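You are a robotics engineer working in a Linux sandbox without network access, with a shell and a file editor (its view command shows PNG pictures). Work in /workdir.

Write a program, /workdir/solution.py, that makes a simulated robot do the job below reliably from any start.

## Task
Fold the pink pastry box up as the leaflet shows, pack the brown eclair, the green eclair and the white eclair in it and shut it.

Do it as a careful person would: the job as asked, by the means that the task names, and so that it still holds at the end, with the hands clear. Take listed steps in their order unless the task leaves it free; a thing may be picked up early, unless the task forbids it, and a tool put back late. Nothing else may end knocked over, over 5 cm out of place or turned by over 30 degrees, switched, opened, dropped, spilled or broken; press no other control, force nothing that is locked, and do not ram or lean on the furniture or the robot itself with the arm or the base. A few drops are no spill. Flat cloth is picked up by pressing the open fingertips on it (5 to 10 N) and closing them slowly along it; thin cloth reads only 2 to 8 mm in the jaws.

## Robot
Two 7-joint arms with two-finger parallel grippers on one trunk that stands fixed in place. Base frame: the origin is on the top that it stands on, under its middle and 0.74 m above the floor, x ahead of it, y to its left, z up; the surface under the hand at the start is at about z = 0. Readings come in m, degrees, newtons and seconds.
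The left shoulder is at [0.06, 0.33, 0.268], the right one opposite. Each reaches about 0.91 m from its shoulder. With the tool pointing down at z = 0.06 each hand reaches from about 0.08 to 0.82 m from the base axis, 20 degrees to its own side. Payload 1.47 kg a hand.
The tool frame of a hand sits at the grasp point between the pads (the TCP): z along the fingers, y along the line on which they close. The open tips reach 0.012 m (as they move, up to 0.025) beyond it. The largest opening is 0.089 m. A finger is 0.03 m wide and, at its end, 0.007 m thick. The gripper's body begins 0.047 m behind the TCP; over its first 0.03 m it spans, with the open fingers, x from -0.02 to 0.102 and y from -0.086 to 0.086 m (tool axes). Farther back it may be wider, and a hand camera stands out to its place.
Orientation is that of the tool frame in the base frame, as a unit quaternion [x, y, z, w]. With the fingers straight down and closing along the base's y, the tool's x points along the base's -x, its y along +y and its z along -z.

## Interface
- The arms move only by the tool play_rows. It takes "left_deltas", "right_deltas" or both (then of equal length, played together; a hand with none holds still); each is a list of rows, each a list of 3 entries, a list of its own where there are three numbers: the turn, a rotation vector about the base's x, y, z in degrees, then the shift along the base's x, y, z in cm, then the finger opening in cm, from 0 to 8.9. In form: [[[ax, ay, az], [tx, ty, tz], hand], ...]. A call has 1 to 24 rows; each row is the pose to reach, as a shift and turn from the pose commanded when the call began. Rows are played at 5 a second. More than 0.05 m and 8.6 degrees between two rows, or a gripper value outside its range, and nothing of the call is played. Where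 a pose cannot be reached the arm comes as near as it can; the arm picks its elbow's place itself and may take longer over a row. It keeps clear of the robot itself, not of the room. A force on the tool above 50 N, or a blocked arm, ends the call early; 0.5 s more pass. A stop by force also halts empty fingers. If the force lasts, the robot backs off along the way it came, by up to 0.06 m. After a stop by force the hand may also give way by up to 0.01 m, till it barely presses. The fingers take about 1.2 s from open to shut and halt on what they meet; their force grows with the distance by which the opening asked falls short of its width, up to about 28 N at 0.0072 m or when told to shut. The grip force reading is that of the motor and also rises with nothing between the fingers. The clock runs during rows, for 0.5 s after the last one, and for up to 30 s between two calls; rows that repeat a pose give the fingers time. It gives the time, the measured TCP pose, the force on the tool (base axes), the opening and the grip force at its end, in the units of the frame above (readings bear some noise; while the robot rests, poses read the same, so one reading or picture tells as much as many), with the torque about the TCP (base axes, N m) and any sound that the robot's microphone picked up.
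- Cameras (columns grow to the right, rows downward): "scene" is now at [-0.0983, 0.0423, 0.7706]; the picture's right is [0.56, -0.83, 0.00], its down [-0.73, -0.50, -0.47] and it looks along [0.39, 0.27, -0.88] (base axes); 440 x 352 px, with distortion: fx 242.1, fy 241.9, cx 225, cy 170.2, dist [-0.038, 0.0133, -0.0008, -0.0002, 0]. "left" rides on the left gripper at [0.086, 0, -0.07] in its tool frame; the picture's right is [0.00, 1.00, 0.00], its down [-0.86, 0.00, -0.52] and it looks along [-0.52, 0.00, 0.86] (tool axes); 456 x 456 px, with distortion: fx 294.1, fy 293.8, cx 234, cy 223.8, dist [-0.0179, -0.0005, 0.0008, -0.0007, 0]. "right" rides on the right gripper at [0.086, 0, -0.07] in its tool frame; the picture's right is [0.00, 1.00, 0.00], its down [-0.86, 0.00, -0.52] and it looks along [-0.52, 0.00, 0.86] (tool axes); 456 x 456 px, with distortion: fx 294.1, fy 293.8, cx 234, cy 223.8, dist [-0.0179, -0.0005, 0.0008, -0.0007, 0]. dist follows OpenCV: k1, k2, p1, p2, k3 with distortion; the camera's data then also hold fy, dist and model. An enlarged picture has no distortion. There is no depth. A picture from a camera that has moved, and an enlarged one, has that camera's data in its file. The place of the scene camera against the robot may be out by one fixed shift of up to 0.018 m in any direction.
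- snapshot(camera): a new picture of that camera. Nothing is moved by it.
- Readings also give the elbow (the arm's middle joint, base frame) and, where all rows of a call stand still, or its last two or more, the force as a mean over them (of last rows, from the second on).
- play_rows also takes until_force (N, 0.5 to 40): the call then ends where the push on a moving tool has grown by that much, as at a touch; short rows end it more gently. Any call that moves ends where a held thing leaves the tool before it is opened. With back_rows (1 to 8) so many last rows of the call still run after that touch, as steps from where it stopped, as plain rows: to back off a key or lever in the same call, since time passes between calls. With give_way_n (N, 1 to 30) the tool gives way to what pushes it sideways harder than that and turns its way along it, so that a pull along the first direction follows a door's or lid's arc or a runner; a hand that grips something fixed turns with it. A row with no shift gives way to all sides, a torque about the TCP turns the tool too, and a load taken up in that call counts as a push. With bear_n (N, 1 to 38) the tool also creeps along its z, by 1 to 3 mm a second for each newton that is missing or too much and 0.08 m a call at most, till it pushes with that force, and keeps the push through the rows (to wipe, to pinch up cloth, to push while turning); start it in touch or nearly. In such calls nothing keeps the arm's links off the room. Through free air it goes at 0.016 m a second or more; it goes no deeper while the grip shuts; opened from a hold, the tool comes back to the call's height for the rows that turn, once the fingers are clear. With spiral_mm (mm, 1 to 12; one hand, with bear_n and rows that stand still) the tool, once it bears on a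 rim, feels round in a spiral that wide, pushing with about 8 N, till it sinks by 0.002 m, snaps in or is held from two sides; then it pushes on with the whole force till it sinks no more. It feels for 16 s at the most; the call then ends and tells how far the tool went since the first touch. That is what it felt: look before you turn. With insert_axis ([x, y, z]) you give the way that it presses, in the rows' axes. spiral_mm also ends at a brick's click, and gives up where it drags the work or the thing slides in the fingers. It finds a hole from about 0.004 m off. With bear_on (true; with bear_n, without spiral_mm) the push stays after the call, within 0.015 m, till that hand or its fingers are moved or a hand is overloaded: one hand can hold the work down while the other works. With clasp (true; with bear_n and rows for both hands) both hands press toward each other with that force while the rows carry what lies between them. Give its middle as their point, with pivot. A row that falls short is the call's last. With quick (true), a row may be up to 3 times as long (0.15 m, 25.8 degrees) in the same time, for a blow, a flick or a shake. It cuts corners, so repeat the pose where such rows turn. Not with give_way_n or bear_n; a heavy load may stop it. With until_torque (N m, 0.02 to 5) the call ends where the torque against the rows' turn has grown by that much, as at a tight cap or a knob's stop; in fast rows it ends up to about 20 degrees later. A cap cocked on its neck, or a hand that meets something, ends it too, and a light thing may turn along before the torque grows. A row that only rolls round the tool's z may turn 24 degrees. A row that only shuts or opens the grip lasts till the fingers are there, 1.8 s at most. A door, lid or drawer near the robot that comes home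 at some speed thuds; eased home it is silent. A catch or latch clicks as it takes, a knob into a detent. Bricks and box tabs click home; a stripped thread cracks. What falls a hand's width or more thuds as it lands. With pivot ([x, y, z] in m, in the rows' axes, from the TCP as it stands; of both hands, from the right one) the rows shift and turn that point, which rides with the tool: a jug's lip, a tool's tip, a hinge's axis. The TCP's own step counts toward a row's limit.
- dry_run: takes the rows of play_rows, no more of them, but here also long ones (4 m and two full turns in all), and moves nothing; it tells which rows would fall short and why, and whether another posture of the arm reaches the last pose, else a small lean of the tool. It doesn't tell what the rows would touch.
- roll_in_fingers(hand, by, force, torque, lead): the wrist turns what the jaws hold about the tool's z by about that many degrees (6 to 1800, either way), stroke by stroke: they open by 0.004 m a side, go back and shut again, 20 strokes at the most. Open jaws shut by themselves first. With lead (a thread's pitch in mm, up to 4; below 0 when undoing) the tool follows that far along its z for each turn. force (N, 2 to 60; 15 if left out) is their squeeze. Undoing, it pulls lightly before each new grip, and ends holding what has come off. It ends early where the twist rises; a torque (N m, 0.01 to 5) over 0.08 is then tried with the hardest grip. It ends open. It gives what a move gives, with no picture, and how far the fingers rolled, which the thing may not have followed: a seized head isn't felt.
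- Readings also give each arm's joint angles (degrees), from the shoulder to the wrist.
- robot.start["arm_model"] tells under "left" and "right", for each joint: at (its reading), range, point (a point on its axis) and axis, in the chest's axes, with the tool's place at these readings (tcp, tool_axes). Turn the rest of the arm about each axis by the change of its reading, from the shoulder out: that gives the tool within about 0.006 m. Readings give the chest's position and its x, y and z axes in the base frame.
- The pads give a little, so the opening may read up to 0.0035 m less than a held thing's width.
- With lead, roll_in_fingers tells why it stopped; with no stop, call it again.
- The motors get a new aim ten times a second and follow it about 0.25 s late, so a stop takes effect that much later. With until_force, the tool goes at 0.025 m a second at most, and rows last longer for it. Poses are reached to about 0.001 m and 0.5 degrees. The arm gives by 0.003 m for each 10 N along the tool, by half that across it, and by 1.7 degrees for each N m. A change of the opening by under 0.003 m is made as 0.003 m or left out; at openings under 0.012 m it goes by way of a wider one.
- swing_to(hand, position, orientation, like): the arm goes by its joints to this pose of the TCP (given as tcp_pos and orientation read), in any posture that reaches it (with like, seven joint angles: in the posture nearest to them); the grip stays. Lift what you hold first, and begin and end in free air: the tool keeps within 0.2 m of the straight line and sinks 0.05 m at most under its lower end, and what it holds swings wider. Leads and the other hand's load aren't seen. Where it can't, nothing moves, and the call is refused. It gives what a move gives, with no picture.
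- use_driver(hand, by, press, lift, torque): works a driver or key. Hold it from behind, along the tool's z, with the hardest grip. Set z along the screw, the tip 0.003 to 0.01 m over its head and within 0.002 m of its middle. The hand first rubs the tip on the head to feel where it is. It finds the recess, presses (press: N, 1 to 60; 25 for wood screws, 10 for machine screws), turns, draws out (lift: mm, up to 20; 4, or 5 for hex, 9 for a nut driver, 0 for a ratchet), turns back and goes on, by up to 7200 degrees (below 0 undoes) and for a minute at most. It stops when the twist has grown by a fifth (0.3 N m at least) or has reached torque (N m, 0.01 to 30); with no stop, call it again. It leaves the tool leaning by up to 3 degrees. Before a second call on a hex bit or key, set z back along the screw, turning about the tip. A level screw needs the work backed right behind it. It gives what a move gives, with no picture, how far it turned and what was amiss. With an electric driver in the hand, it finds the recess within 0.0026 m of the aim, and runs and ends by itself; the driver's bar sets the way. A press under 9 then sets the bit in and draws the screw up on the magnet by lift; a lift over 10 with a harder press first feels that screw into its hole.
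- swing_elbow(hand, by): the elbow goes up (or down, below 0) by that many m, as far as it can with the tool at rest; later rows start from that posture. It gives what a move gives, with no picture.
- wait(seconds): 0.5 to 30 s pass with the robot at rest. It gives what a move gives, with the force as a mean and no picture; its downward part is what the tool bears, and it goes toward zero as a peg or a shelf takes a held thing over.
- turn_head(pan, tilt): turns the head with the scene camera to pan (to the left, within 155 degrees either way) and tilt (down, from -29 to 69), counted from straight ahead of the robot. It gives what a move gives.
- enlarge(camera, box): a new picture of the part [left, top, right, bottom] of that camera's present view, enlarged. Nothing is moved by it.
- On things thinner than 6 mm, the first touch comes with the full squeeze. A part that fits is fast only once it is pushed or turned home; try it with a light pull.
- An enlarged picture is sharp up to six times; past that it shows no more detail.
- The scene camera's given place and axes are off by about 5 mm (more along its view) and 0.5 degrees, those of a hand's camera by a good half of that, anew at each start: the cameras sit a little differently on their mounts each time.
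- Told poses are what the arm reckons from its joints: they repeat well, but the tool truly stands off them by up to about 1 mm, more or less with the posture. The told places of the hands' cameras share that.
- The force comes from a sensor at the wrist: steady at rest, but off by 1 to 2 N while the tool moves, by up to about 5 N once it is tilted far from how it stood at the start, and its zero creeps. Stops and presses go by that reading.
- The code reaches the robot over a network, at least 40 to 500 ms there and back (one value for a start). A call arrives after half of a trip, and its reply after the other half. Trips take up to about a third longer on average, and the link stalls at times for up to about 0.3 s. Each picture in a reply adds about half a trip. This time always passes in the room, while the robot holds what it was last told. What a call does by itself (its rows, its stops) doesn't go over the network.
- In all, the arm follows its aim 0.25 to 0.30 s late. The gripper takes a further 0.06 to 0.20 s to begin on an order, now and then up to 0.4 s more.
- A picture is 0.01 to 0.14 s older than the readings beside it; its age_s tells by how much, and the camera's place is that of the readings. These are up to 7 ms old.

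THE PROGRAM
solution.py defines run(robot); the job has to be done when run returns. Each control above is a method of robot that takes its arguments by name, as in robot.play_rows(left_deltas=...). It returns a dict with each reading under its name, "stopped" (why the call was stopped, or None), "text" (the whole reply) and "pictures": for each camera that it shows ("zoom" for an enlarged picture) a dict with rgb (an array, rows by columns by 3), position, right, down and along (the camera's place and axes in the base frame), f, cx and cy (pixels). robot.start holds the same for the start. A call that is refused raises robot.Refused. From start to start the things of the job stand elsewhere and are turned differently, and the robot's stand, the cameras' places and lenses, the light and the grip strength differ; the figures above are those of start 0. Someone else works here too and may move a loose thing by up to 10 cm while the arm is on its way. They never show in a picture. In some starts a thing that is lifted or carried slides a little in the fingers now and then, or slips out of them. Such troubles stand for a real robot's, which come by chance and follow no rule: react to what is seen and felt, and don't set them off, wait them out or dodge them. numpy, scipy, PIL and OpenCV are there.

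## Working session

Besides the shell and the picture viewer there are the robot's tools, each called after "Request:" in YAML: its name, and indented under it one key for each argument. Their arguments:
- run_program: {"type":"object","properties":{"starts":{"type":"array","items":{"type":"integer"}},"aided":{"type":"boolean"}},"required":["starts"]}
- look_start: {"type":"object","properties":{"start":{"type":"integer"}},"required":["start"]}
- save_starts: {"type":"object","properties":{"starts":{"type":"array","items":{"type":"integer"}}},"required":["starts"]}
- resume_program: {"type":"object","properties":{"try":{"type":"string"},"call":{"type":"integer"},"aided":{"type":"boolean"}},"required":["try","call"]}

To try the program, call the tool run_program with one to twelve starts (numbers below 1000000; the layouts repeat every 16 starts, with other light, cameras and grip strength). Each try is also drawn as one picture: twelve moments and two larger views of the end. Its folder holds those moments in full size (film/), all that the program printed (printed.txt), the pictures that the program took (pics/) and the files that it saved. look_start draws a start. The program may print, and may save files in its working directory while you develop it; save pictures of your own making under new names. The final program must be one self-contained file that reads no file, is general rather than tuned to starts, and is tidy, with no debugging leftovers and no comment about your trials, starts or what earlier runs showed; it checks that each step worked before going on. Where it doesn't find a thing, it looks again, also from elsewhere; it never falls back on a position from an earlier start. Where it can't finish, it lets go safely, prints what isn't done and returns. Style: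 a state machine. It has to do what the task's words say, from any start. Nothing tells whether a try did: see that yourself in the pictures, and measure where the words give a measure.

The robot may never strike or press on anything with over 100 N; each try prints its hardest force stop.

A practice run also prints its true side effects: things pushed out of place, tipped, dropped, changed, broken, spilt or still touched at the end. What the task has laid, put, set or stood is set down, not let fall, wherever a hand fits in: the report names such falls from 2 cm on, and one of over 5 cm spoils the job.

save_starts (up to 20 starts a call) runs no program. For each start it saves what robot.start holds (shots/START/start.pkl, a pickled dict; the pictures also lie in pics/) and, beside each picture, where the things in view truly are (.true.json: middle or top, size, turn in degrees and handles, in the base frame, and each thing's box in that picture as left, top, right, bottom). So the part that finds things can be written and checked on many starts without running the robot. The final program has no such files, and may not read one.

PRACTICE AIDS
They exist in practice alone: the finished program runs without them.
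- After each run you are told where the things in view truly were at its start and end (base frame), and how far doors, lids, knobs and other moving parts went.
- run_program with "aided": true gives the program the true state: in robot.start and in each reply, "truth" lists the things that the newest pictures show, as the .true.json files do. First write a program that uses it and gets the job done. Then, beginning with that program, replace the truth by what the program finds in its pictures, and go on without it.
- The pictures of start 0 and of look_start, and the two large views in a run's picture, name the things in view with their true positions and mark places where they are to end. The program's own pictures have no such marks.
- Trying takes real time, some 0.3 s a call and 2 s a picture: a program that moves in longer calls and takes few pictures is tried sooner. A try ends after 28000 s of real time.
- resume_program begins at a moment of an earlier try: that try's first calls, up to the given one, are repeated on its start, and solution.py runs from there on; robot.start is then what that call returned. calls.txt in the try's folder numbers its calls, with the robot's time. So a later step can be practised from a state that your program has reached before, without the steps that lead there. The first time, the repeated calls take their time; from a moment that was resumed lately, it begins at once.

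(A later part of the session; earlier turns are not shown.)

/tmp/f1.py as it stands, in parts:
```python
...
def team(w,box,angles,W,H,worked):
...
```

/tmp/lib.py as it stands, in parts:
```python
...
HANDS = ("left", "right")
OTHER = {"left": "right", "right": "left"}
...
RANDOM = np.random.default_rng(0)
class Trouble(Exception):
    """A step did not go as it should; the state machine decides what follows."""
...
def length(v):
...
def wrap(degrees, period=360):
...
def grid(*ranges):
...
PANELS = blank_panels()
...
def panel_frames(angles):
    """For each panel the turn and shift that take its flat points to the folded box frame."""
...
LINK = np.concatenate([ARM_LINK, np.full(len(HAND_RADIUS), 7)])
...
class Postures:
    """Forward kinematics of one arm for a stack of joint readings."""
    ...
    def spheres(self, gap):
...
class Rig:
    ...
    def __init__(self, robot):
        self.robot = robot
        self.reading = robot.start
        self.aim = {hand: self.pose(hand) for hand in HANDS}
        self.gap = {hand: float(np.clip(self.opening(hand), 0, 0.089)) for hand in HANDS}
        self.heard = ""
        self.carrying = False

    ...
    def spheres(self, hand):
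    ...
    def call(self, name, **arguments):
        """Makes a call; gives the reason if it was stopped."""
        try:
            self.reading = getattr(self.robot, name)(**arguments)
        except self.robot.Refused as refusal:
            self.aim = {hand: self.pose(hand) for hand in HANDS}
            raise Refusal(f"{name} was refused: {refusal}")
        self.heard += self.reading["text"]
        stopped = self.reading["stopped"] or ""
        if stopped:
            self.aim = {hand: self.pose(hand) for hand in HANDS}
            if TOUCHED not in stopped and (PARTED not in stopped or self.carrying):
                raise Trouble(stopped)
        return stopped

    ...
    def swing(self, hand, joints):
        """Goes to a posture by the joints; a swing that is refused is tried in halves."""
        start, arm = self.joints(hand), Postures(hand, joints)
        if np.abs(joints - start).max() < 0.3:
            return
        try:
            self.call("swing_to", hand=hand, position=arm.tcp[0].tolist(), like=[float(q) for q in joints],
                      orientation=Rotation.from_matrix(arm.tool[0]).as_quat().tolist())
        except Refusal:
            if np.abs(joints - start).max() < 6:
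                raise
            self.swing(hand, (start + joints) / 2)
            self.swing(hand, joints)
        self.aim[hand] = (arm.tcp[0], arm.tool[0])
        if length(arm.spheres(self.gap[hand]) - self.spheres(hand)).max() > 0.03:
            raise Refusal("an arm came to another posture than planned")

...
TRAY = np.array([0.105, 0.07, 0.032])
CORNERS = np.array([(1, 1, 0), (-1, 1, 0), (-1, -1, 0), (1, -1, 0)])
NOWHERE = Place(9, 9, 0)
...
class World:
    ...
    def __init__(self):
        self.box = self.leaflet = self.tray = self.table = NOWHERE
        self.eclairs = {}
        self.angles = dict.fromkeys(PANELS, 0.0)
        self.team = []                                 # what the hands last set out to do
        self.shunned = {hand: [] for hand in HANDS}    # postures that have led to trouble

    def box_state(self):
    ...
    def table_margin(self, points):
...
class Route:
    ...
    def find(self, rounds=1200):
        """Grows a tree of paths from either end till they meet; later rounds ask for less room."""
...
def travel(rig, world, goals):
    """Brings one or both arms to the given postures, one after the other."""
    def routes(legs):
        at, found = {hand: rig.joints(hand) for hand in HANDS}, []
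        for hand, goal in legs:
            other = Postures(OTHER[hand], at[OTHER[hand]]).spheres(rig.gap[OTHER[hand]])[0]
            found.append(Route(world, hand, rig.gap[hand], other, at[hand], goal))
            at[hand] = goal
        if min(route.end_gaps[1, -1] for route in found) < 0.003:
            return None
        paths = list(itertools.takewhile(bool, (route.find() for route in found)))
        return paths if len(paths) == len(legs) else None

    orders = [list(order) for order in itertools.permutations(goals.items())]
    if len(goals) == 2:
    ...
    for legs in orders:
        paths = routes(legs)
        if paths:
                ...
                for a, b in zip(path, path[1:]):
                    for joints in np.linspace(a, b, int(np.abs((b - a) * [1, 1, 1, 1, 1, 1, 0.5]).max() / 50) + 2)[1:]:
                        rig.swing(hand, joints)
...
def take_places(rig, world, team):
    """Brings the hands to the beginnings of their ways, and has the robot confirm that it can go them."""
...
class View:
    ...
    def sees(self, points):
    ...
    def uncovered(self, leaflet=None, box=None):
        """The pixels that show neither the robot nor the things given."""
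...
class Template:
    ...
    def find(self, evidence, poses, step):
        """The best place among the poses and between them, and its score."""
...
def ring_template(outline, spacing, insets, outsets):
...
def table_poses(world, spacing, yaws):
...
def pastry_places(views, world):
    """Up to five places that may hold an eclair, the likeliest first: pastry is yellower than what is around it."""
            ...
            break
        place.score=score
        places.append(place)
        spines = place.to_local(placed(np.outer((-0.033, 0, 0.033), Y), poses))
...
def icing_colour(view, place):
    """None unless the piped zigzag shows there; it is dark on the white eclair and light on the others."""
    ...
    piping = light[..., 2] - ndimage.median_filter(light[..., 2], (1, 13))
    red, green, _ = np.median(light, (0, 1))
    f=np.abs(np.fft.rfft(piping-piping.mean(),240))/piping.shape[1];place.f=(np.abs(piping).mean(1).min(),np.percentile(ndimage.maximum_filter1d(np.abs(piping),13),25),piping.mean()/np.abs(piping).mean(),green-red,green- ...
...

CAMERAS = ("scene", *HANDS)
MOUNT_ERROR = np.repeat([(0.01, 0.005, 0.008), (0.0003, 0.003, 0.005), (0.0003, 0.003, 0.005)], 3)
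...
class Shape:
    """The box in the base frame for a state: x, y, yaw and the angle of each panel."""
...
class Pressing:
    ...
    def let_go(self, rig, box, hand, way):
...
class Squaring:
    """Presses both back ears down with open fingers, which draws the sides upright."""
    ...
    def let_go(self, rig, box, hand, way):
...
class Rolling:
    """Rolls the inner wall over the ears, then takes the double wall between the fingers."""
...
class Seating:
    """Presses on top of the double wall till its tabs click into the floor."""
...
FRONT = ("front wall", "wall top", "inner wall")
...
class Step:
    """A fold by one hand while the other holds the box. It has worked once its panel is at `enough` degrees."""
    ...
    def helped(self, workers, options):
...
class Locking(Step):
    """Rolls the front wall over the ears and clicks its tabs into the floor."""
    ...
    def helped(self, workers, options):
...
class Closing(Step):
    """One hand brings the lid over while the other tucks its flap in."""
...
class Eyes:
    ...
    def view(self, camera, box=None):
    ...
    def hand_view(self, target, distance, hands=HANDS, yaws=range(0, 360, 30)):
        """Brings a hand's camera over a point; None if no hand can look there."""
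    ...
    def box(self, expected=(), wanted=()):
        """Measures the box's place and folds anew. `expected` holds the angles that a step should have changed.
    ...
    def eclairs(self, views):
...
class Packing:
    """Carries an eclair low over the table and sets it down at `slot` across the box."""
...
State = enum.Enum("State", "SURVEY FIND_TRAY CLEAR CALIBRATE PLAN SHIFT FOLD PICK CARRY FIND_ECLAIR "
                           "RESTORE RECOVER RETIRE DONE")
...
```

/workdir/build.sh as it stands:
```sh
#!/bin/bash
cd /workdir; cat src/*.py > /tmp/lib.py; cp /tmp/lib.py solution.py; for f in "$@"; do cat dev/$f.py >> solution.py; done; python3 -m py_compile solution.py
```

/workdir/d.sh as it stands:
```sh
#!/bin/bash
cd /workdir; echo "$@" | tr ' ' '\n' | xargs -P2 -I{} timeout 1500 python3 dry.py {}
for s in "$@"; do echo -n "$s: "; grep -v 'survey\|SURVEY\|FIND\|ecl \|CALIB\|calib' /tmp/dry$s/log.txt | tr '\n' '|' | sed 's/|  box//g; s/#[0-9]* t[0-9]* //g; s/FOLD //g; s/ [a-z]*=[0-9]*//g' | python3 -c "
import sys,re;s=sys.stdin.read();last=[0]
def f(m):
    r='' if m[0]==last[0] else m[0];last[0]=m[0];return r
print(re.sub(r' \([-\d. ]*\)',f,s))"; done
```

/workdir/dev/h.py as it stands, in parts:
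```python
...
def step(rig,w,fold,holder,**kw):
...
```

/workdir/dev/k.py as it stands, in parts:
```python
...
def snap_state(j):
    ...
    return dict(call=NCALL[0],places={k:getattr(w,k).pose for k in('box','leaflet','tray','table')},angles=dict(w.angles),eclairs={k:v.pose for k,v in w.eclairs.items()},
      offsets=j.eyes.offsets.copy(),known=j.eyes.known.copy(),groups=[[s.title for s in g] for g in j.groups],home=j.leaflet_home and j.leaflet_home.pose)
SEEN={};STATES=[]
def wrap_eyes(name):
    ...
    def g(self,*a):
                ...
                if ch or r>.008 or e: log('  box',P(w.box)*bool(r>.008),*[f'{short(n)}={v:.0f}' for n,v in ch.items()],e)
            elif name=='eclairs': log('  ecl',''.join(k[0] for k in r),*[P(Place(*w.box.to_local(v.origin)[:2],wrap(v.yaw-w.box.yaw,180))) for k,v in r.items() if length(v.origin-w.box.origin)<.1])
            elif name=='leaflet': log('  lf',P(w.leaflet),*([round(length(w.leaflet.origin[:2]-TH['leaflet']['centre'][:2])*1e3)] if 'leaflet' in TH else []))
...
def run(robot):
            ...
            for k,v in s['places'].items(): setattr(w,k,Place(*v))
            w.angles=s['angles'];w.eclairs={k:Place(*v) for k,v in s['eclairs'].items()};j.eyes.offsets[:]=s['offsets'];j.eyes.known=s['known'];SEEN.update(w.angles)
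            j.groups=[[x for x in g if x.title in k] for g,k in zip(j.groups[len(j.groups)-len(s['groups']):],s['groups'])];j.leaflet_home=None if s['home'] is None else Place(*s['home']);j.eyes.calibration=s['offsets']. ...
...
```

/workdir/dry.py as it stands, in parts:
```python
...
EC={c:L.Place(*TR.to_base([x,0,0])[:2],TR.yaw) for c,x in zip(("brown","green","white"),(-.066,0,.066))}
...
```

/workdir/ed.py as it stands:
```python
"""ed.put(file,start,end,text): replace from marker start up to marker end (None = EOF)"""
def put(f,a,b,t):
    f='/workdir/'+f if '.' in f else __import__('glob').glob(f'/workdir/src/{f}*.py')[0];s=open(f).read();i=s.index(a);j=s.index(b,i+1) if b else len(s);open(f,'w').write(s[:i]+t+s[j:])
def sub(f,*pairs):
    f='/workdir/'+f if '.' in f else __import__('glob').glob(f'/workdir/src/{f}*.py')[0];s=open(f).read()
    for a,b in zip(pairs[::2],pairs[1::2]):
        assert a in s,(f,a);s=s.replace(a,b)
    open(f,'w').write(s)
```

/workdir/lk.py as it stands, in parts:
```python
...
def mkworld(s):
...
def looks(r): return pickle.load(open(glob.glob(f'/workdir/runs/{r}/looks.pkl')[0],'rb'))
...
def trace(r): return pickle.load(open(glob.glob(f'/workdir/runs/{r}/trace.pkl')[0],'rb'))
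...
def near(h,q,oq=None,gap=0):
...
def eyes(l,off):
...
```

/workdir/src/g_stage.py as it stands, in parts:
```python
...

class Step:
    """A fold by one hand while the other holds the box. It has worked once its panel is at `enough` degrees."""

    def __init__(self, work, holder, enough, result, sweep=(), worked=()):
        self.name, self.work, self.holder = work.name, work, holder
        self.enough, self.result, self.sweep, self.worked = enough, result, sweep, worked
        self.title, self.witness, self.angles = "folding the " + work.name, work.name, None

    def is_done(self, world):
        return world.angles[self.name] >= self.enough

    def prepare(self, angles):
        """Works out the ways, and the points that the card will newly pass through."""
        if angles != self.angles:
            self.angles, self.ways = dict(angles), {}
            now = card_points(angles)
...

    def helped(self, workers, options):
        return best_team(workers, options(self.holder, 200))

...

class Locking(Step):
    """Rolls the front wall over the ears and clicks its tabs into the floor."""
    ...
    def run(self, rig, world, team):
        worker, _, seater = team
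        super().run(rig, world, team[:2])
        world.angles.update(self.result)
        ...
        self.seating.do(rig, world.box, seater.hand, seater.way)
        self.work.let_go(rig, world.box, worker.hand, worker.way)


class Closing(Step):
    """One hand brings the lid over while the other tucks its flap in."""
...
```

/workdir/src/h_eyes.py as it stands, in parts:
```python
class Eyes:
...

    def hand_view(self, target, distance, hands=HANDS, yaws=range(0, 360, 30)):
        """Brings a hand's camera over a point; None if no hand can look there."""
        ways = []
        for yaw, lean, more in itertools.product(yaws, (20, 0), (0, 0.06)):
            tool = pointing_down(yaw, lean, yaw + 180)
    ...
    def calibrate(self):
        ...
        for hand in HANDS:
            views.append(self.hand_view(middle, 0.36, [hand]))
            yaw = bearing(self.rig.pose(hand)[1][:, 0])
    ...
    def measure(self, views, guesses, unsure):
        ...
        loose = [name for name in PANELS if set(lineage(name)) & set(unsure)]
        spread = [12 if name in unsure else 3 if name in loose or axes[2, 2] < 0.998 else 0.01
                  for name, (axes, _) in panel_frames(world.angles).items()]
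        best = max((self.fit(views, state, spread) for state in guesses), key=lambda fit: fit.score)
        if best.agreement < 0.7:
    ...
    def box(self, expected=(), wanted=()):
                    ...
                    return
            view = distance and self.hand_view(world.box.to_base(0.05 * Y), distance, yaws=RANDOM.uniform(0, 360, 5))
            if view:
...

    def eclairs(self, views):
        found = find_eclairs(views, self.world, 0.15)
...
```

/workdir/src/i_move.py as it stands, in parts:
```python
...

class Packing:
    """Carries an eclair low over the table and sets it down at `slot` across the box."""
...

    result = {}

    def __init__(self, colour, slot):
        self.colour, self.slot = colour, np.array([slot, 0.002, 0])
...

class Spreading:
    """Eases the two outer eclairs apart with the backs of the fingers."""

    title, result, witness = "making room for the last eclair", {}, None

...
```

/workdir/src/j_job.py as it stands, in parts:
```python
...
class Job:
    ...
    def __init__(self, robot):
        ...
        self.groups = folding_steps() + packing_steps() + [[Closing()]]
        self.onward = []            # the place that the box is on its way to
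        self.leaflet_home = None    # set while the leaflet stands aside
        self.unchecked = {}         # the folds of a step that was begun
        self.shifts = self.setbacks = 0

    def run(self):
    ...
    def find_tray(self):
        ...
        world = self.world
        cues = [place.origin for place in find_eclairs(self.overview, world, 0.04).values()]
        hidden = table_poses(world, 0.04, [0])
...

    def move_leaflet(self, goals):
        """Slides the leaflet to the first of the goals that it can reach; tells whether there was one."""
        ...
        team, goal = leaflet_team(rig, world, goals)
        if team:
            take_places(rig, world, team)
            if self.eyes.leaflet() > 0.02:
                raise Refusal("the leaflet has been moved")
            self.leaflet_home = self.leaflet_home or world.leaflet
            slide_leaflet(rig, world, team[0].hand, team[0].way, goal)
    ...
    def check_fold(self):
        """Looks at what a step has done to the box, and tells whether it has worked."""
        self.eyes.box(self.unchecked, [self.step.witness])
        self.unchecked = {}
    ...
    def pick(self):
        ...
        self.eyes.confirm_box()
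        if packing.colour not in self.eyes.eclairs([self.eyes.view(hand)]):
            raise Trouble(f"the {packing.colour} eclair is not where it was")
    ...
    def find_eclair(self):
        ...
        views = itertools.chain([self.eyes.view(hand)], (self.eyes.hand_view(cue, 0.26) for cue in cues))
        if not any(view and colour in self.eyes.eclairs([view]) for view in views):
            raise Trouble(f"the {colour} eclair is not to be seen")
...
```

```bash
cd /workdir; sed -n 14,52p src/b_arm.py; ./py <<'E'
T=trace('064_start4')
for n,name,k,x in T:
    if n==69 and name=='swing_to': print(x['text'][:330]);print(near('left',k['like'],x['right_joint angles']));print(x['time_s']-t0)
    if n==68: t0=x['time_s'];print(near('left',k['like'],x['right_joint angles']))
    if name=='refused': print(n,k['hand'],np.round(x[k['hand']+'_joint angles']),np.round(k['like']),near(k['hand'],k['like'],x[OTHER[k['hand']]+'_joint angles']))
E
```

```text
# Link number, two end points, radius (mm) and sphere count of the left arm's hull.
ARM_HULL = [
    (0, (0, 0, -245), (0, 0, -120), 52, 4), (1, (0, 5, -75), (0, 25, 0), 52, 3),
    (1, (0, -30, 0), (0, -30, 0), 52, 1), (2, (0, -83, 0), (0, -83, 100), 49, 3),
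    (2, (0, -40, 105), (0, 0, 110), 48, 2), (2, (0, 0, 160), (0, 0, 210), 49, 2),
    (3, (25, -10, 250), (52, -20, 293), 49, 2), (3, (52, 28, 293), (52, 28, 293), 46, 1),
    (4, (0, 72, 0), (-77, 72, 80), 44, 3), (4, (-77, 35, 90), (-77, 35, 90), 44, 1),
    (4, (-77, 0, 95), (-77, 0, 220), 44, 4), (5, (0, 45, -85), (0, 55, 0), 39, 3),
    (6, (0, -10, 0), (0, 20, 0), 44, 2), (6, (-38, -3, 0), (-38, -3, 0), 44, 1),
    (6, (-76, 0, -15), (-76, 0, 97), 43, 4),
]
ARM_LINK = np.array([link for link, _, _, _, n in ARM_HULL for _ in range(n)])
ARM_CENTRE = np.vstack([np.linspace(a, b, n) for _, a, b, _, n in ARM_HULL]) / 1000
HAND_RADIUS = [37, 37, 40, 40, 24, 14, 29, 17, 17, 15, 15, 15, 15]
RADIUS = np.array([r for _, _, _, r, n in ARM_HULL for _ in range(n)] + HAND_RADIUS) / 1000
LINK = np.concatenate([ARM_LINK, np.full(len(HAND_RADIUS), 7)])
ROOMY = RADIUS + 0.008 * (LINK < 7)    # the robot keeps its arms farther apart than its hands
MOVING = slice(4, None)
PALM = slice(len(ARM_LINK), -4)
FINGERS = slice(-4, None)


def tip_reach(gap):
    """How far the fingertips stand beyond the TCP; the linkage swings them on an arc."""
    return np.sqrt(0.055 ** 2 - (gap / 2 - 0.009) ** 2) - 0.0299


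def hand_centres(gap):
    tip, half = tip_reach(gap), gap / 2
    body = [(0, 0.018, -0.08), (0, -0.018, -0.08), (0, 0.01, -0.115), (0, -0.01, -0.115),
            (0.093, 0, -0.082), (0.06, 0, -0.103), (-0.042, 0, -0.1)]
    jaw = [(0.036 + 0.78 * half, tip - 0.073), (half + 0.005, tip - 0.036), (half + 0.003, tip - 0.012)]
    return np.array(body + [(0, s * y, z) for y, z in jaw for s in (1, -1)])


class Postures:
    """Forward kinematics of one arm for a stack of joint readings."""

L0 324 (s18/L4-3), L1 206 (s18/L4-6), L2 252 (s26/L5-14), L3 259 (s30/L6-16), L4 151 (s38/L7-25), post 185 (s40/L7-20), other 88 (s48/L7-22)
time_s: 160.1
left_tcp_pos: [0.1217, -0.1164, 0.7012]
left_orientation: [-0.203, 0.742, -0.576, -0.279]
left_force: [0.3, -0.7, 0.0]
left_wrist_torque: [0.01, 0.01, -0.06]
left_finger_gap: 0.0
left_finger_force: 22.1
left_joint angles: [7.3, -10.6, 35.6, 70.8, -110.9, -65.3, 78.4]
left_elbow: [0.0441, 0.301, 0.564]
right_tcp_pos
L0 322 (s18/L4-3), L1 206 (s18/L4-6), L2 223 (s26/L5-14), L3 256 (s30/L6-16), L4 183 (s38/L7-25), post 95 (s40/L7-20), other 130 (s47/L7-16)
5.099999999999994
419 left [ 16. -25.  -0.  75.  -0. 130. -85.] [ 21. -28. -16.  94.  34.  83. -51.] L0 321 (s18/L4-3), L1 204 (s18/L4-6), L2 249 (s26/L5-14), L3 258 (s30/L6-16), L4 156 (s38/L7-25), post 181 (s8/L2-6), other 125 (s8/L2-42)
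421 left [ 22. -28. -17.  93.  34.  83. -51.] [ 26. -31. -32. 112.  69.  36. -17.] L0 315 (s18/L4-3), L1 204 (s18/L4-6), L2 218 (s26/L5-14), L3 256 (s30/L6-16), L4 189 (s38/L7-25), post 182 (s8/L2-6), other 132 (s8/L2-42)
```

```bash
cd /workdir; grep -h -i 'refus' runs/06*/printed.txt runs/06*/log.txt runs/06*/calls.txt | cut -c1-260 | sort | uniq | head -5; ./py <<'E'
R=[]
for r in ('064_start1','064_start4'):
  last=None
  for n,name,k,x in trace(r):
    if name in('swing_to','refused') and last and 'like' in k:
        h=k['hand'];q=np.linspace(last[h+'_joint angles'],k['like'],21);a=Postures(h,q);p=a.tcp
        s=a.spheres(0)
        bad=name=='refused' or np.abs(np.array(x[h+'_joint angles'])-k['like']).max()>90
        ang=np.degrees(length(Rotation.from_matrix(a.tool[-1]@a.tool[0].T).as_rotvec()))
        R.append((bad,n,(min(p[0,2],p[-1,2])-p[:,2].min())*1e3,length(p-np.linspace(p[0],p[-1],21)).max()*1e3,length(p[0]-p[-1])*1e3,ang,p[-1,2]*1e3,np.abs(q[0]-q[-1]).sum(),s[...,2].max()*1e3))
    if 'left_joint angles' in x: last=x
R=np.array(R);print(R[R[:,0]>0].round());g=R[R[:,0]==0];print(np.percentile(g,[50,90,98,100],axis=0).round())
E
```

```text
  refused left [ 100.   44. -110.  153. -128.  -59.   89.] [  90.   42. -112.  154. -132.  -56.  100.] [ 15.  31.  73. 130. -65.  36. -27.]
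  refused left [ 100.   44. -110.  153. -128.  -59.   89.] [  95.   43. -111.  154. -130.  -57.   94.] [ 15.  31.  73. 130. -65.  36. -27.]
TROUBLE swing_to was refused: it found no way there; nothing moved fold:1969 take_places:695 travel:2125 travel:685 swing:420 swing:415
[[  1.  69.   0.  25. 181.  49. 701. 144. 827.]
 [  1. 419.   1.  26. 175.  65. 640. 158. 850.]
 [  1. 421.   0.  45. 224.  88. 660. 159. 803.]]
[[   0.  212.    0.   10.  139.   32.  230.   94.  591.]
 [   0.  489.    0.   35.  305.   70.  588.  151.  850.]
 [   0.  544.    5.   51.  390.   90.  929.  180. 1035.]
 [   0.  553.   21.  111.  602.  114. 1096.  256. 1109.]]
```

```bash
cd /workdir; python3 - <<'E'
from ed import *
sub('e',"        place.score=score\n","")
put('e','    red, green, _ = np.median(light','CAMERAS = (','''    if np.percentile(ndimage.maximum_filter1d(np.abs(piping), 13), 25) < 0.13:
        return None
    return "green" if np.median(light, (0, 1)) @ (-1, 2, -1) > 0.35 else "brown" if piping.mean() > 0 else "white"


def find_tray(view, point):
    """The tray near a point, by the thin lines of its rim, and how clear they are."""
    grey = view.light.mean(-1)
    lines = np.minimum(ndimage.morphological_gradient(grey, 5), 0.35) * view.uncovered()
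    template = ring_template(CORNERS * (TRAY - 0.005) + 0.008 * Z, 0.01, [0], (-0.007, 0.007))
    shifts = np.arange(-0.1, 0.101, 0.006)
    return template.find([(view, lines)], point + grid(shifts, shifts, range(0, 180, 5)), (0.006, 0.006, 5))


''')
sub('c','if length(arm.spheres(self.gap[hand]) - self.spheres(hand)).max() > 0.03','if length(arm.spheres(self.gap[hand])[0] - self.spheres(hand))[LINK > 2].max() > 0.03',
 'self.heard = ""','self.clicks = 0','self.heard += self.reading["text"]','self.clicks += str(self.reading.get("heard")).count("click")')
sub('d','.max() / 50) + 2)[1:]','.max() / 36) + 2)[1:]','''        self.team = [] ''','''        self.locked = {}                               # the angles that can no longer change
        self.team = [] ''')
E
./build.sh k;./py <<'E'
import time
for r in sorted(glob.glob('runs/0[56]*/looks.pkl')):
  r=r.split('/')[1];o=[]
  for k,l in enumerate(x for x in looks(r) if x['kind']=='eclairs'):
    if not l['pics'] or l['pics'][-1]['camera']=='scene' or not l['pics'][-1]['truth'] or 4<k<12 or k>13: continue
    w=mkworld(l['before']);p=l['pics'][-1];v=V(p,l['before']['offsets'])
    T=[t for t in p['truth'] if t['name']=='eclair tray'];E=[t for t in p['truth'] if t['name']=='eclair']
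    if E:
        t=time.time();pl,s=find_tray(v,np.array(E[0]['centre'])*[1,1,0])
        o.append((round(s,2),)+((round(length(pl.origin[:2]-T[0]['centre'][:2])*1e3),round(wrap(pl.yaw-T[0]['yaw'],180))) if T else ()))
        if T: sz=T[0]['size']
  print(r,o)
print(sz,time.time()-t)
E
```

```text
058_start0 [(0.2, 1, 0)]
058_start3 [(0.21, 1, 0)]
058_start4 [(0.15, 3, 0), (0.18, 3, 0)]
060_start0 [(0.19, 2, 0)]
060_start3 [(0.21, 1, 1)]
060_start4 [(0.15, 4, -1), (0.18, 3, 0), (0.13, 5, -1), (0.05, 169, 90), (0.05, 169, 90)]
061_start3 []
062_start4 []
064_start1 [(0.17, 1, 0), (0.16, 1, 0), (0.16, 1, 0), (0.16, 1, 0), (0.16, 1, 0), (0.18, 2, 0)]
064_start4 [(0.14, 3, 0), (0.18, 3, 0), (0.16, 3, -1), (0.16,), (0.1,), (0.07,), (0.16,)]
[0.21, 0.14, 0.01] 0.7862327098846436
```

```bash
cd /workdir; python3 - <<'E'
from ed import *
sub('e','def find_tray(view, point)','def find_tray(view, world, point)','0.35) * view.uncovered()\n    template','0.35)\n    lines *= view.uncovered(world.leaflet, Shape(world.box_state()))\n    template')
put('h','    def eclairs(self',None,'''    def eclairs(self, view):
        """Notes the eclairs in a view, and their tray; gives their colours."""
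        world = self.world
        found = {icing_colour(view, place): place for place in pastry_places([view], world)[::-1]} if view else {}
        found.pop(None, None)
        world.eclairs.update(found)
        unpacked = [place.origin for place in found.values() if length(place.origin - world.box.origin) > 0.07]
        if unpacked:
            tray, clearness = find_tray(view, world, unpacked[0])
            world.tray = tray if clearness > 0.11 else world.tray
        return list(found)
''')
sub('h','''        if team:
            take_places(self.rig, self.world, team)
            return self.view(team[0].hand)
''','''        if team:
            with contextlib.suppress(Refusal):
                take_places(self.rig, self.world, team)
                return self.view(team[0].hand)
''','''hands=HANDS, yaws=range(0, 360, 30)):
        """Brings a hand's camera over a point; None if no hand can look there."""
        ways = []
''','''hands=HANDS, yaws=None):
        """Brings a hand's camera over a point, each time from another side; None if no hand can look there."""
        ways, yaws = [], RANDOM.uniform(0, 360, 6) if yaws is None else yaws
''','hand_view(middle, 0.36, [hand])','hand_view(middle, 0.36, [hand], range(0, 360, 30))',', distance, yaws=RANDOM.uniform(0, 360, 5))',', distance)',
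'''        spread = [12 if name in unsure else 3 if name in loose or axes[2, 2] < 0.998 else 0.01
                  for name, (axes, _) in panel_frames(world.angles).items()]
''','''        raised = [name for name, (axes, _) in panel_frames(world.angles).items() if axes[2, 2] < 0.998]
        spread = [12 if name in unsure else 0.7 if name in world.locked else 3 if name in loose + raised else 0.01
                  for name in PANELS]
''')
put('g','class Step:','    def is_done','''class Step:
    """A part of the job. `result` holds the angles that it gives to panels; the `witnesses` must be seen after it."""

    result, witnesses, locks = {}, (), False


class Folding(Step):
    """A fold by one hand while the other holds the box. It has worked once its panel is at `enough` degrees."""

    def __init__(self, work, holder, enough, result, sweep=(), worked=()):
        self.name, self.work, self.holder = work.name, work, holder
        self.enough, self.result, self.sweep, self.worked = enough, result, sweep, worked
        self.title, self.witnesses, self.angles = "folding the " + work.name, [work.name], None

''')
put('g','class Locking','    def helped(self, workers, options):\n        holders','''class Locking(Folding):
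    """Rolls the front wall over the ears and clicks its tabs into the floor."""

    locks = True

    def __init__(self):
        walls = ("front wall", "left side", "right side")
        result = {**dict.fromkeys(walls + ("left front ear", "right front ear"), 89.5), "wall top": 81, "inner wall": 99}
        super().__init__(Rolling(), Squaring(), 80, result, worked=FRONT)
        self.seating, self.witnesses, self.signs = Seating(), walls, 0

    def is_done(self, world):
        """The walls must stay upright; each of the two clicks that was not heard calls for another go."""
        return self.signs >= 3 and min(world.angles[name] for name in self.witnesses) > self.enough

''')
sub('g','''        worker, _, seater = team
''','''        (worker, _, seater), rig.clicks = team, 0
''','''        self.work.let_go(rig, world.box, worker.hand, worker.way)
''','''        self.work.let_go(rig, world.box, worker.hand, worker.way)
        self.signs += 1 + rig.clicks
''','class Closing(Step)','class Closing(Folding)','= Step(','= Folding(','[Step(','[Folding(')
sub('i','class Packing:','class Packing(Step):','''    result = {}

''','','''


class Spreading:''','''

class Spreading(Step):''','title, result, witness = "making room for the last eclair", {}, None','title = "making room for the last eclair"')
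put('j','        cues = [place.origin for place in find_ecl','    def move_leaflet','''        cues = [place.origin for place in pastry_places(self.overview, world)[:2]]
        hidden = table_poses(world, 0.04, [0])
        hidden = hidden[(world.table_margin(hidden) > 0.05) & ~np.any([view.sees(hidden) for view in self.overview], 0)]
        for _ in range(8):
            if world.eclairs:
                cues = [np.mean([place.origin for place in world.eclairs.values()], 0)]
            elif len(hidden) and not cues:
                cues = [hidden[(length(hidden[:, None] - hidden) < 0.13).sum(1).argmax()]]
            if cues:
                hidden = hidden[length(hidden - cues[0]) > 0.13]
                self.eyes.eclairs(self.eyes.hand_view(cues.pop(0), 0.28))
            if len(world.eclairs) == 3 and world.tray is not NOWHERE:
                return State.CLEAR
        raise Trouble("the eclairs are not to be seen")

''')
sub('j','''            self.onward = []
        return done''','''            self.onward = []
            if self.step.locks:
                self.world.locked = self.step.result
                self.world.angles.update(self.step.result)
        return done''','[self.step.witness]','self.step.witnesses','self.eyes.eclairs([self.eyes.view(hand)])','self.eyes.eclairs(self.eyes.view(hand))','view and colour in self.eyes.eclairs([view])','colour in self.eyes.eclairs(view)')
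sub('dev/k.py',"for k,v in r.items() if","for k,v in w.eclairs.items() if k in r and","home=j.leaflet_home and","locked=w.locked,home=j.leaflet_home and","w.angles=s['angles'];","w.angles=s['angles'];w.locked=s.get('locked',{});")
E
cat dry.py lays.py | cut -c1-260
```

```text
"""dry.py LAYOUT: the state machine on the kinematic stand-in, with ideal eyes"""
import sys,os;sys.path.insert(0,'/workdir');s=int(sys.argv[1]);os.makedirs(f'/tmp/dry{s}',exist_ok=True);os.chdir(f'/tmp/dry{s}');os.environ['OMP_NUM_THREADS']='1'
from fake import *
from lays import LAY
L=lib();R=Fake(L,{9:25,15:31}.get(s,s));E=L.Eyes;B,LF,TR,TB=[L.Place(*p) for p in LAY[s]]
def survey(e): w=e.world;w.box,w.leaflet,w.table=B,LF,TB;return [types.SimpleNamespace(sees=lambda p:np.ones(len(p),bool))]
EC={c:L.Place(*TR.to_base([x,0,0])[:2],TR.yaw) for c,x in zip(("brown","green","white"),(-.066,0,.066))}
E.survey=survey;E.view=E.close_view=E.head_view=lambda *a:1;E.fit_blank=lambda *a:1;E.leaflet=E.box=lambda *a:0;L.find_eclairs=lambda *a:EC
L.Packing.check_held=lambda *a:None
def bx(e,exp=(),w=()): e.world.angles.update(exp);return 0
E.box=E.confirm_box=bx;st=L.Packing.stow
def stow(p,rig,box,*a): st(p,rig,box,*a);EC[p.colour]=L.Place(*box.to_base(p.slot)[:2],box.yaw)
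L.Packing.stow=stow;E.calibration=0
L.run(R)
import numpy as np
# box | leaflet | tray | table (x,y,yaw: +y toward back wall)
TA=(.38+.18/2*1.0,0,0)
def tabA(front=-.37,door=1.255):
    u=door/2**.5-.6;v=front/2**.5+.4
    return ((u+v)/2**.5,(u-v)/2**.5,-135)
LAY={0:((.124,.187,143),(.281,.016,-132),(.34,.524,45),tabA()),
2:((.163,.171,147),(.321,.001,-127),(.383,.522,153),tabA()),
6:((.221,.262,137),(.324,.03,-140),(.432,.453,109),tabA()),
8:((.098,.137,126),(.303,-.037,-134),(.318,.345,155),tabA()),
9:((.151,.184,157),(.364,.029,-129),(.308,.428,-3),tabA()),
11:((.221,.239,145),(.346,.014,-127),(.394,.472,-11),tabA()),
13:((.186,.207,146),(.438,.11,-123),(.382,.478,129),tabA()),
14:((.127,.189,124),(.345,.009,-154),(.415,.49,-8),tabA()),
15:((.169,.172,121),(.35,.003,-133),(.375,.363,-47),tabA()),
4:((.137,.196,179),(.426,.26,-93),(.148,.542,142),(.35,.175,-90)),
10:((.123,.168,-171),(.427,.29,-69),(.128,.513,176),(.35,.175,-90)),
1:((.2043,-.1293,-19.7),(-.13,-.284,89),(.095,-.48,-177),(-.045,-.175,90)),
3:((.087,-.156,-27),(-.21,-.169,78.5),(.119,-.551,-28),(-.155,-.18,90)),
7:((.076,.149,16),(-.176,.017,91),(.121,-.168,15),(-.137,.122,90))}
```

```bash
cd /workdir; python3 - <<'E'
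from ed import *
sub('dry.py',"L.find_eclairs=lambda *a:EC","L.pastry_places=lambda *a:[TR]\ndef ec(e,v): e.world.eclairs.update(EC);e.world.tray=TR;return list(EC)\nE.eclairs=ec")
E
./build.sh k; (./d.sh 7 > /tmp/d.out 2>&1 &); sleep 45; cat /tmp/dry7/log.txt | tr '\n' '|'
```

```text
SURVEY #0 t0 |   (76 149 16.0) (-176 17 91.0) (-137 122 90.0)|FIND_TRAY #5 t8 |  ecl bgw|CLEAR #9 t15 |CALIBRATE #9 t15 |FOLD #30 t50 rs 2|  box  rs=69 |SHIFT #49 t87 |
```

Request:
run_program:
  starts: [0,1,3,4]
  aided: true

```text
start 0: the program ran to its end; ended at 1563 s after 770 calls; force stops 0; side effects: none; picture: runs/065_start0/film.png
truly, at the start (base frame, m): pink pastry box middle [0.124, 0.187, 0.002], turned 143.0 degrees; eclair middle [0.293, 0.477, 0.017], turned 42.0 degrees; pink pastry box inside top [0.123, 0.186, 0.003], turned 143.0 degrees; eclair middle [0.34, 0.524, 0.017], turned 45.0 degrees; eclair middle [0.387, 0.57, 0.017], turned 48.0 degrees; leaflet middle [0.281, 0.016, 0.133], turned -132.0 degrees; eclair tray middle [0.34, 0.524, 0.005], turned 45.0 degrees; pink pastry box left front ear middle [0.262, 0.202, 0.002], turned to -0.0 degrees (shut 90.0, open 0.0); pink pastry box left side middle [0.206, 0.126, 0.002], turned to -0.0 degrees (shut 90.0, open 0.0); door lever middle [0.442, 0.953, 0.281], turned to -0.0 degrees (shut 0.0, open 40.0); pink pastry box left back ear middle [0.15, 0.051, 0.002], turned to 0.0 degrees (shut 90.0, open 0.0); pink pastry box inner wall middle [0.215, 0.309, 0.002], turned to 0.0 degrees (shut 90.0, open 0.0)
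truly, at the end (base frame, m): pink pastry box middle [0.054, 0.142, 0.002], turned -111.0 degrees
truly, parts that move: pink pastry box left front ear turns from 90 (shut) to 0 (open) degrees: -0 at the start, -3.1 to 121.4 on the way, 89.6 at the end; pink pastry box left side turns from 90 (shut) to 0 (open) degrees: -0 at the start, -0 to 136.2 on the way, 89.4 at the end; door lever turns from 0 (shut) to 40 (open) degrees: -0 at the start, -0 to -0 on the way, -0 at the end; pink pastry box left back ear turns from 90 (shut) to 0 (open) degrees: 0 at the start, -3.1 to 90 on the way, 89.4 at the end; pink pastry box inner wall turns from 90 (shut) to 0 (open) degrees: 0 at the start, 0 to 132 on the way, 99.4 at the end; pink pastry box wall top turns from 90 (shut) to 0 (open) degrees: -0 at the start, -0.2 to 81.5 on the way, 79.6 at the end; pink pastry box front wall turns from 90 (shut) to 0 (open) degrees: -0 at the start, -0.1 to 100 on the way, 89.5 at the end; pink pastry box right front ear turns from 90 (shut) to 0 (open) degrees: -0 at the start, -2.8 to 121.5 on the way, 89.6 at the end
The box is folded, packed and shut.

start 1: the program ran to its end; ended at 948 s after 440 calls; force stops 0; side effects: none; picture: runs/065_start1/film.png
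truly, at the start (base frame, m): pink pastry box middle [0.204, -0.129, 0.002], turned -20.0 degrees; eclair middle [0.161, -0.476, 0.017], turned -180.0 degrees; pink pastry box inside top [0.205, -0.128, 0.003], turned -20.0 degrees; eclair middle [0.095, -0.48, 0.017], turned -177.0 degrees; eclair middle [0.029, -0.484, 0.017], turned -174.0 degrees; pink pastry box right back ear middle [0.332, -0.075, 0.002], turned to 0.0 degrees (shut 90.0, open 0.0); pink pastry box right lid wing middle [0.354, 0.016, 0.002], turned to 0.0 degrees (shut 90.0, open 0.0); pink pastry box right side middle [0.301, -0.164, 0.002], turned to -0.0 degrees (shut 90.0, open 0.0); pink pastry box lid middle [0.267, 0.044, 0.002], turned to 0.0 degrees (shut 90.0, open 0.0); pink pastry box back wall middle [0.236, -0.04, 0.002], turned to -0.0 degrees (shut 90.0, open 0.0); pink pastry box lid flap middle [0.296, 0.124, 0.002], turned to 0.0 degrees (shut 90.0, open 0.0); pink pastry box right front ear middle [0.268, -0.253, 0.002], turned to -0.0 degrees (shut 90.0, open 0.0); eclair tray middle [0.095, -0.48, 0.005], turned -177.0 degrees; pink pastry box left lid wing middle [0.182, 0.078, 0.002], turned to 0.0 degrees (shut 90.0, open 0.0); pink pastry box front wall middle [0.172, -0.219, 0.002], turned to -0.0 degrees (shut 90.0, open 0.0); pink pastry box left back ear middle [0.14, -0.006, 0.002], turned to 0.0 degrees (shut 90.0, open 0.0)
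truly, at the end (base frame, m): pink pastry box middle [0.26, -0.04, 0.002], turned -63.0 degrees; eclair middle [0.28, -0.073, 0.016], turned -63.0 degrees; pink pastry box inside top [0.261, -0.039, 0.003], turned -63.0 degrees; eclair middle [0.095, -0.48, 0.017], turned -177.0 degrees; eclair middle [0.029, -0.484, 0.017], turned -174.0 degrees; pink pastry box wall top middle [0.201, -0.07, 0.053], turned to 76.0 degrees (shut 90.0, open 0.0); pink pastry box right side middle [0.295, -0.108, 0.027], turned to 89.3 degrees (shut 90.0, open 0.0); pink pastry box right back ear middle [0.343, -0.051, 0.027], turned to 84.4 degrees (shut 90.0, open 0.0); pink pastry box right front ear middle [0.223, -0.113, 0.027], turned to 89.6 degrees (shut 90.0, open 0.0); pink pastry box inner wall middle [0.204, -0.069, 0.029], turned to 102.9 degrees (shut 90.0, open 0.0); pink pastry box front wall middle [0.198, -0.072, 0.027], turned to 89.6 degrees (shut 90.0, open 0.0); pink pastry box left back ear middle [0.299, 0.035, 0.028], turned to 83.1 degrees (shut 90.0, open 0.0); pink pastry box back wall middle [0.34, 0.002, 0.016], turned to 33.1 degrees (shut 90.0, open 0.0); pink pastry box left front ear middle [0.179, -0.028, 0.028], turned to 89.9 degrees (shut 90.0, open 0.0); pink pastry box left side middle [0.224, 0.028, 0.027], turned to 88.4 degrees (shut 90.0, open 0.0); pink pastry box right lid wing middle [0.431, -0.034, 0.084], turned to 84.8 degrees (shut 90.0, open 0.0)
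truly, parts that move: pink pastry box right back ear turns from 90 (shut) to 0 (open) degrees: 0 at the start, -2.4 to 87 on the way, 84.4 at the end; pink pastry box right lid wing turns from 90 (shut) to 0 (open) degrees: 0 at the start, 0 to 163.3 on the way, 84.8 at the end; pink pastry box right side turns from 90 (shut) to 0 (open) degrees: -0 at the start, -0 to 135.9 on the way, 89.3 at the end; pink pastry box lid turns from 90 (shut) to 0 (open) degrees: 0 at the start, -0.1 to 11.3 on the way, 2.7 at the end; pink pastry box back wall turns from 90 (shut) to 0 (open) degrees: -0 at the start, -0.4 to 61.4 on the way, 33.1 at the end; pink pastry box lid flap turns from 90 (shut) to 0 (open) degrees: 0 at the start, 0 to 90.5 on the way, 44.3 at the end; pink pastry box right front ear turns from 90 (shut) to 0 (open) degrees: -0 at the start, -2.4 to 119.4 on the way, 89.6 at the end; pink pastry box left lid wing turns from 90 (shut) to 0 (open) degrees: 0 at the start, 0 to 163.5 on the way, 84.6 at the end
Not done: packing the green eclair, making room for the last eclair, packing the white eclair, folding the lid

start 3: the program ran to its end; ended at 900 s after 412 calls; force stops 1, the hardest at 54 N; side effects: none; picture: runs/065_start3/film.png
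truly, at the start (base frame, m): pink pastry box middle [0.087, -0.156, 0.002], turned -27.0 degrees; eclair middle [0.06, -0.521, 0.017], turned -31.0 degrees; pink pastry box inside top [0.088, -0.155, 0.003], turned -27.0 degrees; eclair middle [0.119, -0.551, 0.017], turned -28.0 degrees; eclair middle [0.178, -0.581, 0.017], turned -24.0 degrees; pink pastry box right lid wing middle [0.253, -0.03, 0.002], turned to 0.0 degrees (shut 90.0, open 0.0); eclair tray middle [0.119, -0.551, 0.005], turned -28.0 degrees; pink pastry box right back ear middle [0.221, -0.118, 0.002], turned to 0.0 degrees (shut 90.0, open 0.0); pink pastry box lid middle [0.17, 0.008, 0.002], turned to 0.0 degrees (shut 90.0, open 0.0); pink pastry box lid flap middle [0.208, 0.084, 0.002], turned to 0.0 degrees (shut 90.0, open 0.0); pink pastry box right side middle [0.178, -0.202, 0.002], turned to -0.0 degrees (shut 90.0, open 0.0); pink pastry box back wall middle [0.13, -0.072, 0.002], turned to -0.0 degrees (shut 90.0, open 0.0); pink pastry box left lid wing middle [0.09, 0.052, 0.002], turned to 0.0 degrees (shut 90.0, open 0.0)
truly, at the end (base frame, m): pink pastry box middle [0.187, -0.043, 0.002], turned 5.0 degrees; eclair middle [0.06, -0.521, 0.017], turned -31.0 degrees; pink pastry box inside top [0.187, -0.041, 0.003], turned 5.0 degrees; eclair middle [0.119, -0.551, 0.017], turned -28.0 degrees; eclair middle [0.178, -0.581, 0.017], turned -24.0 degrees; pink pastry box inner wall middle [0.197, -0.156, 0.042], turned to 67.8 degrees (shut 90.0, open 0.0); pink pastry box right back ear middle [0.239, 0.034, 0.035], turned to 77.8 degrees (shut 90.0, open 0.0); pink pastry box left back ear middle [0.123, 0.02, 0.035], turned to 83.4 degrees (shut 90.0, open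 0.0); pink pastry box back wall middle [0.178, 0.051, 0.002], turned to -0.0 degrees (shut 90.0, open 0.0); pink pastry box right front ear middle [0.255, -0.117, 0.034], turned to 60.7 degrees (shut 90.0, open 0.0); pink pastry box wall top middle [0.198, -0.164, 0.017], turned to 31.2 degrees (shut 90.0, open 0.0); pink pastry box front wall middle [0.196, -0.137, 0.008], turned to 14.2 degrees (shut 90.0, open 0.0); pink pastry box lid middle [0.17, 0.14, 0.002], turned to 0.0 degrees (shut 90.0, open 0.0); pink pastry box left front ear middle [0.136, -0.123, 0.035], turned to 73.0 degrees (shut 90.0, open 0.0); pink pastry box right side middle [0.272, -0.035, 0.026], turned to 70.5 degrees (shut 90.0, open 0.0); pink pastry box left side middle [0.102, -0.051, 0.026], turned to 70.9 degrees (shut 90.0, open 0.0)
truly, parts that move: pink pastry box right lid wing turns from 90 (shut) to 0 (open) degrees: 0 at the start, 0 to 0 on the way, 0 at the end; pink pastry box right back ear turns from 90 (shut) to 0 (open) degrees: 0 at the start, -3.5 to 82 on the way, 77.8 at the end; pink pastry box lid turns from 90 (shut) to 0 (open) degrees: 0 at the start, -0.2 to 1.6 on the way, 0 at the end; pink pastry box lid flap turns from 90 (shut) to 0 (open) degrees: 0 at the start, 0 to 0.2 on the way, 0.2 at the end; pink pastry box right side turns from 90 (shut) to 0 (open) degrees: -0 at the start, -0 to 136.5 on the way, 70.5 at the end; pink pastry box back wall turns from 90 (shut) to 0 (open) degrees: -0 at the start, -1.2 to 1.6 on the way, -0 at the end; pink pastry box left lid wing turns from 90 (shut) to 0 (open) degrees: 0 at the start, 0 to 0.7 on the way, 0.6 at the end; pink pastry box inner wall turns from 90 (shut) to 0 (open) degrees: 0 at the start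, 0 to 133.9 on the way, 67.8 at the end
Not done: folding the inner wall, folding the left lid wing, folding the right lid wing, folding the lid flap, folding the back wall, folding the back wall, packing the brown eclair, packing the green eclair, making room for the last eclair, packing the white eclair, folding the lid

start 4: the program ran to its end; ended at 1477 s after 712 calls; force stops 1, the hardest at 65 N; side effects: none; picture: runs/065_start4/film.png
truly, at the start (base frame, m): pink pastry box middle [0.137, 0.196, 0.002], turned 179.0 degrees; eclair middle [0.2, 0.502, 0.017], turned 139.0 degrees; pink pastry box inside top [0.136, 0.195, 0.003], turned 179.0 degrees; eclair middle [0.148, 0.542, 0.017], turned 142.0 degrees; eclair middle [0.096, 0.583, 0.017], turned 145.0 degrees; door lever middle [-0.161, 0.886, 0.281], turned to -0.0 degrees (shut 0.0, open 40.0); leaflet middle [0.426, 0.26, 0.133], turned -93.0 degrees; eclair tray middle [0.148, 0.542, 0.005], turned 142.0 degrees; pink pastry box left back ear middle [0.237, 0.1, 0.002], turned to 0.0 degrees (shut 90.0, open 0.0); pink pastry box left lid wing middle [0.224, 0.007, 0.002], turned to 0.0 degrees (shut 90.0, open 0.0); pink pastry box left side middle [0.239, 0.194, 0.002], turned to -0.0 degrees (shut 90.0, open 0.0); pink pastry box back wall middle [0.135, 0.101, 0.002], turned to -0.0 degrees (shut 90.0, open 0.0); pink pastry box lid middle [0.133, 0.012, 0.002], turned to 0.0 degrees (shut 90.0, open 0.0); pink pastry box left front ear middle [0.24, 0.289, 0.002], turned to -0.0 degrees (shut 90.0, open 0.0); pink pastry box lid flap middle [0.131, -0.073, 0.002], turned to 0.0 degrees (shut 90.0, open 0.0)
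truly, at the end (base frame, m): pink pastry box middle [0.325, -0.061, 0.002], turned -136.0 degrees
truly, parts that move: door lever turns from 0 (shut) to 40 (open) degrees: -0 at the start, -0 to -0 on the way, -0 at the end; pink pastry box left back ear turns from 90 (shut) to 0 (open) degrees: 0 at the start, -2.1 to 108.2 on the way, 89.7 at the end; pink pastry box left lid wing turns from 90 (shut) to 0 (open) degrees: 0 at the start, 0 to 162.3 on the way, 87.9 at the end; pink pastry box left side turns from 90 (shut) to 0 (open) degrees: -0 at the start, -0 to 135.7 on the way, 89.4 at the end; pink pastry box back wall turns from 90 (shut) to 0 (open) degrees: -0 at the start, -0.9 to 90.5 on the way, 87.6 at the end; pink pastry box lid turns from 90 (shut) to 0 (open) degrees: 0 at the start, -2.1 to 93.5 on the way, 93.4 at the end; pink pastry box left front ear turns from 90 (shut) to 0 (open) degrees: -0 at the start, -2.2 to 119.5 on the way, 89.6 at the end; pink pastry box lid flap turns from 90 (shut) to 0 (open) degrees: 0 at the start, 0 to 101.4 on the way, 86.3 at the end
The box is folded, packed and shut.
```

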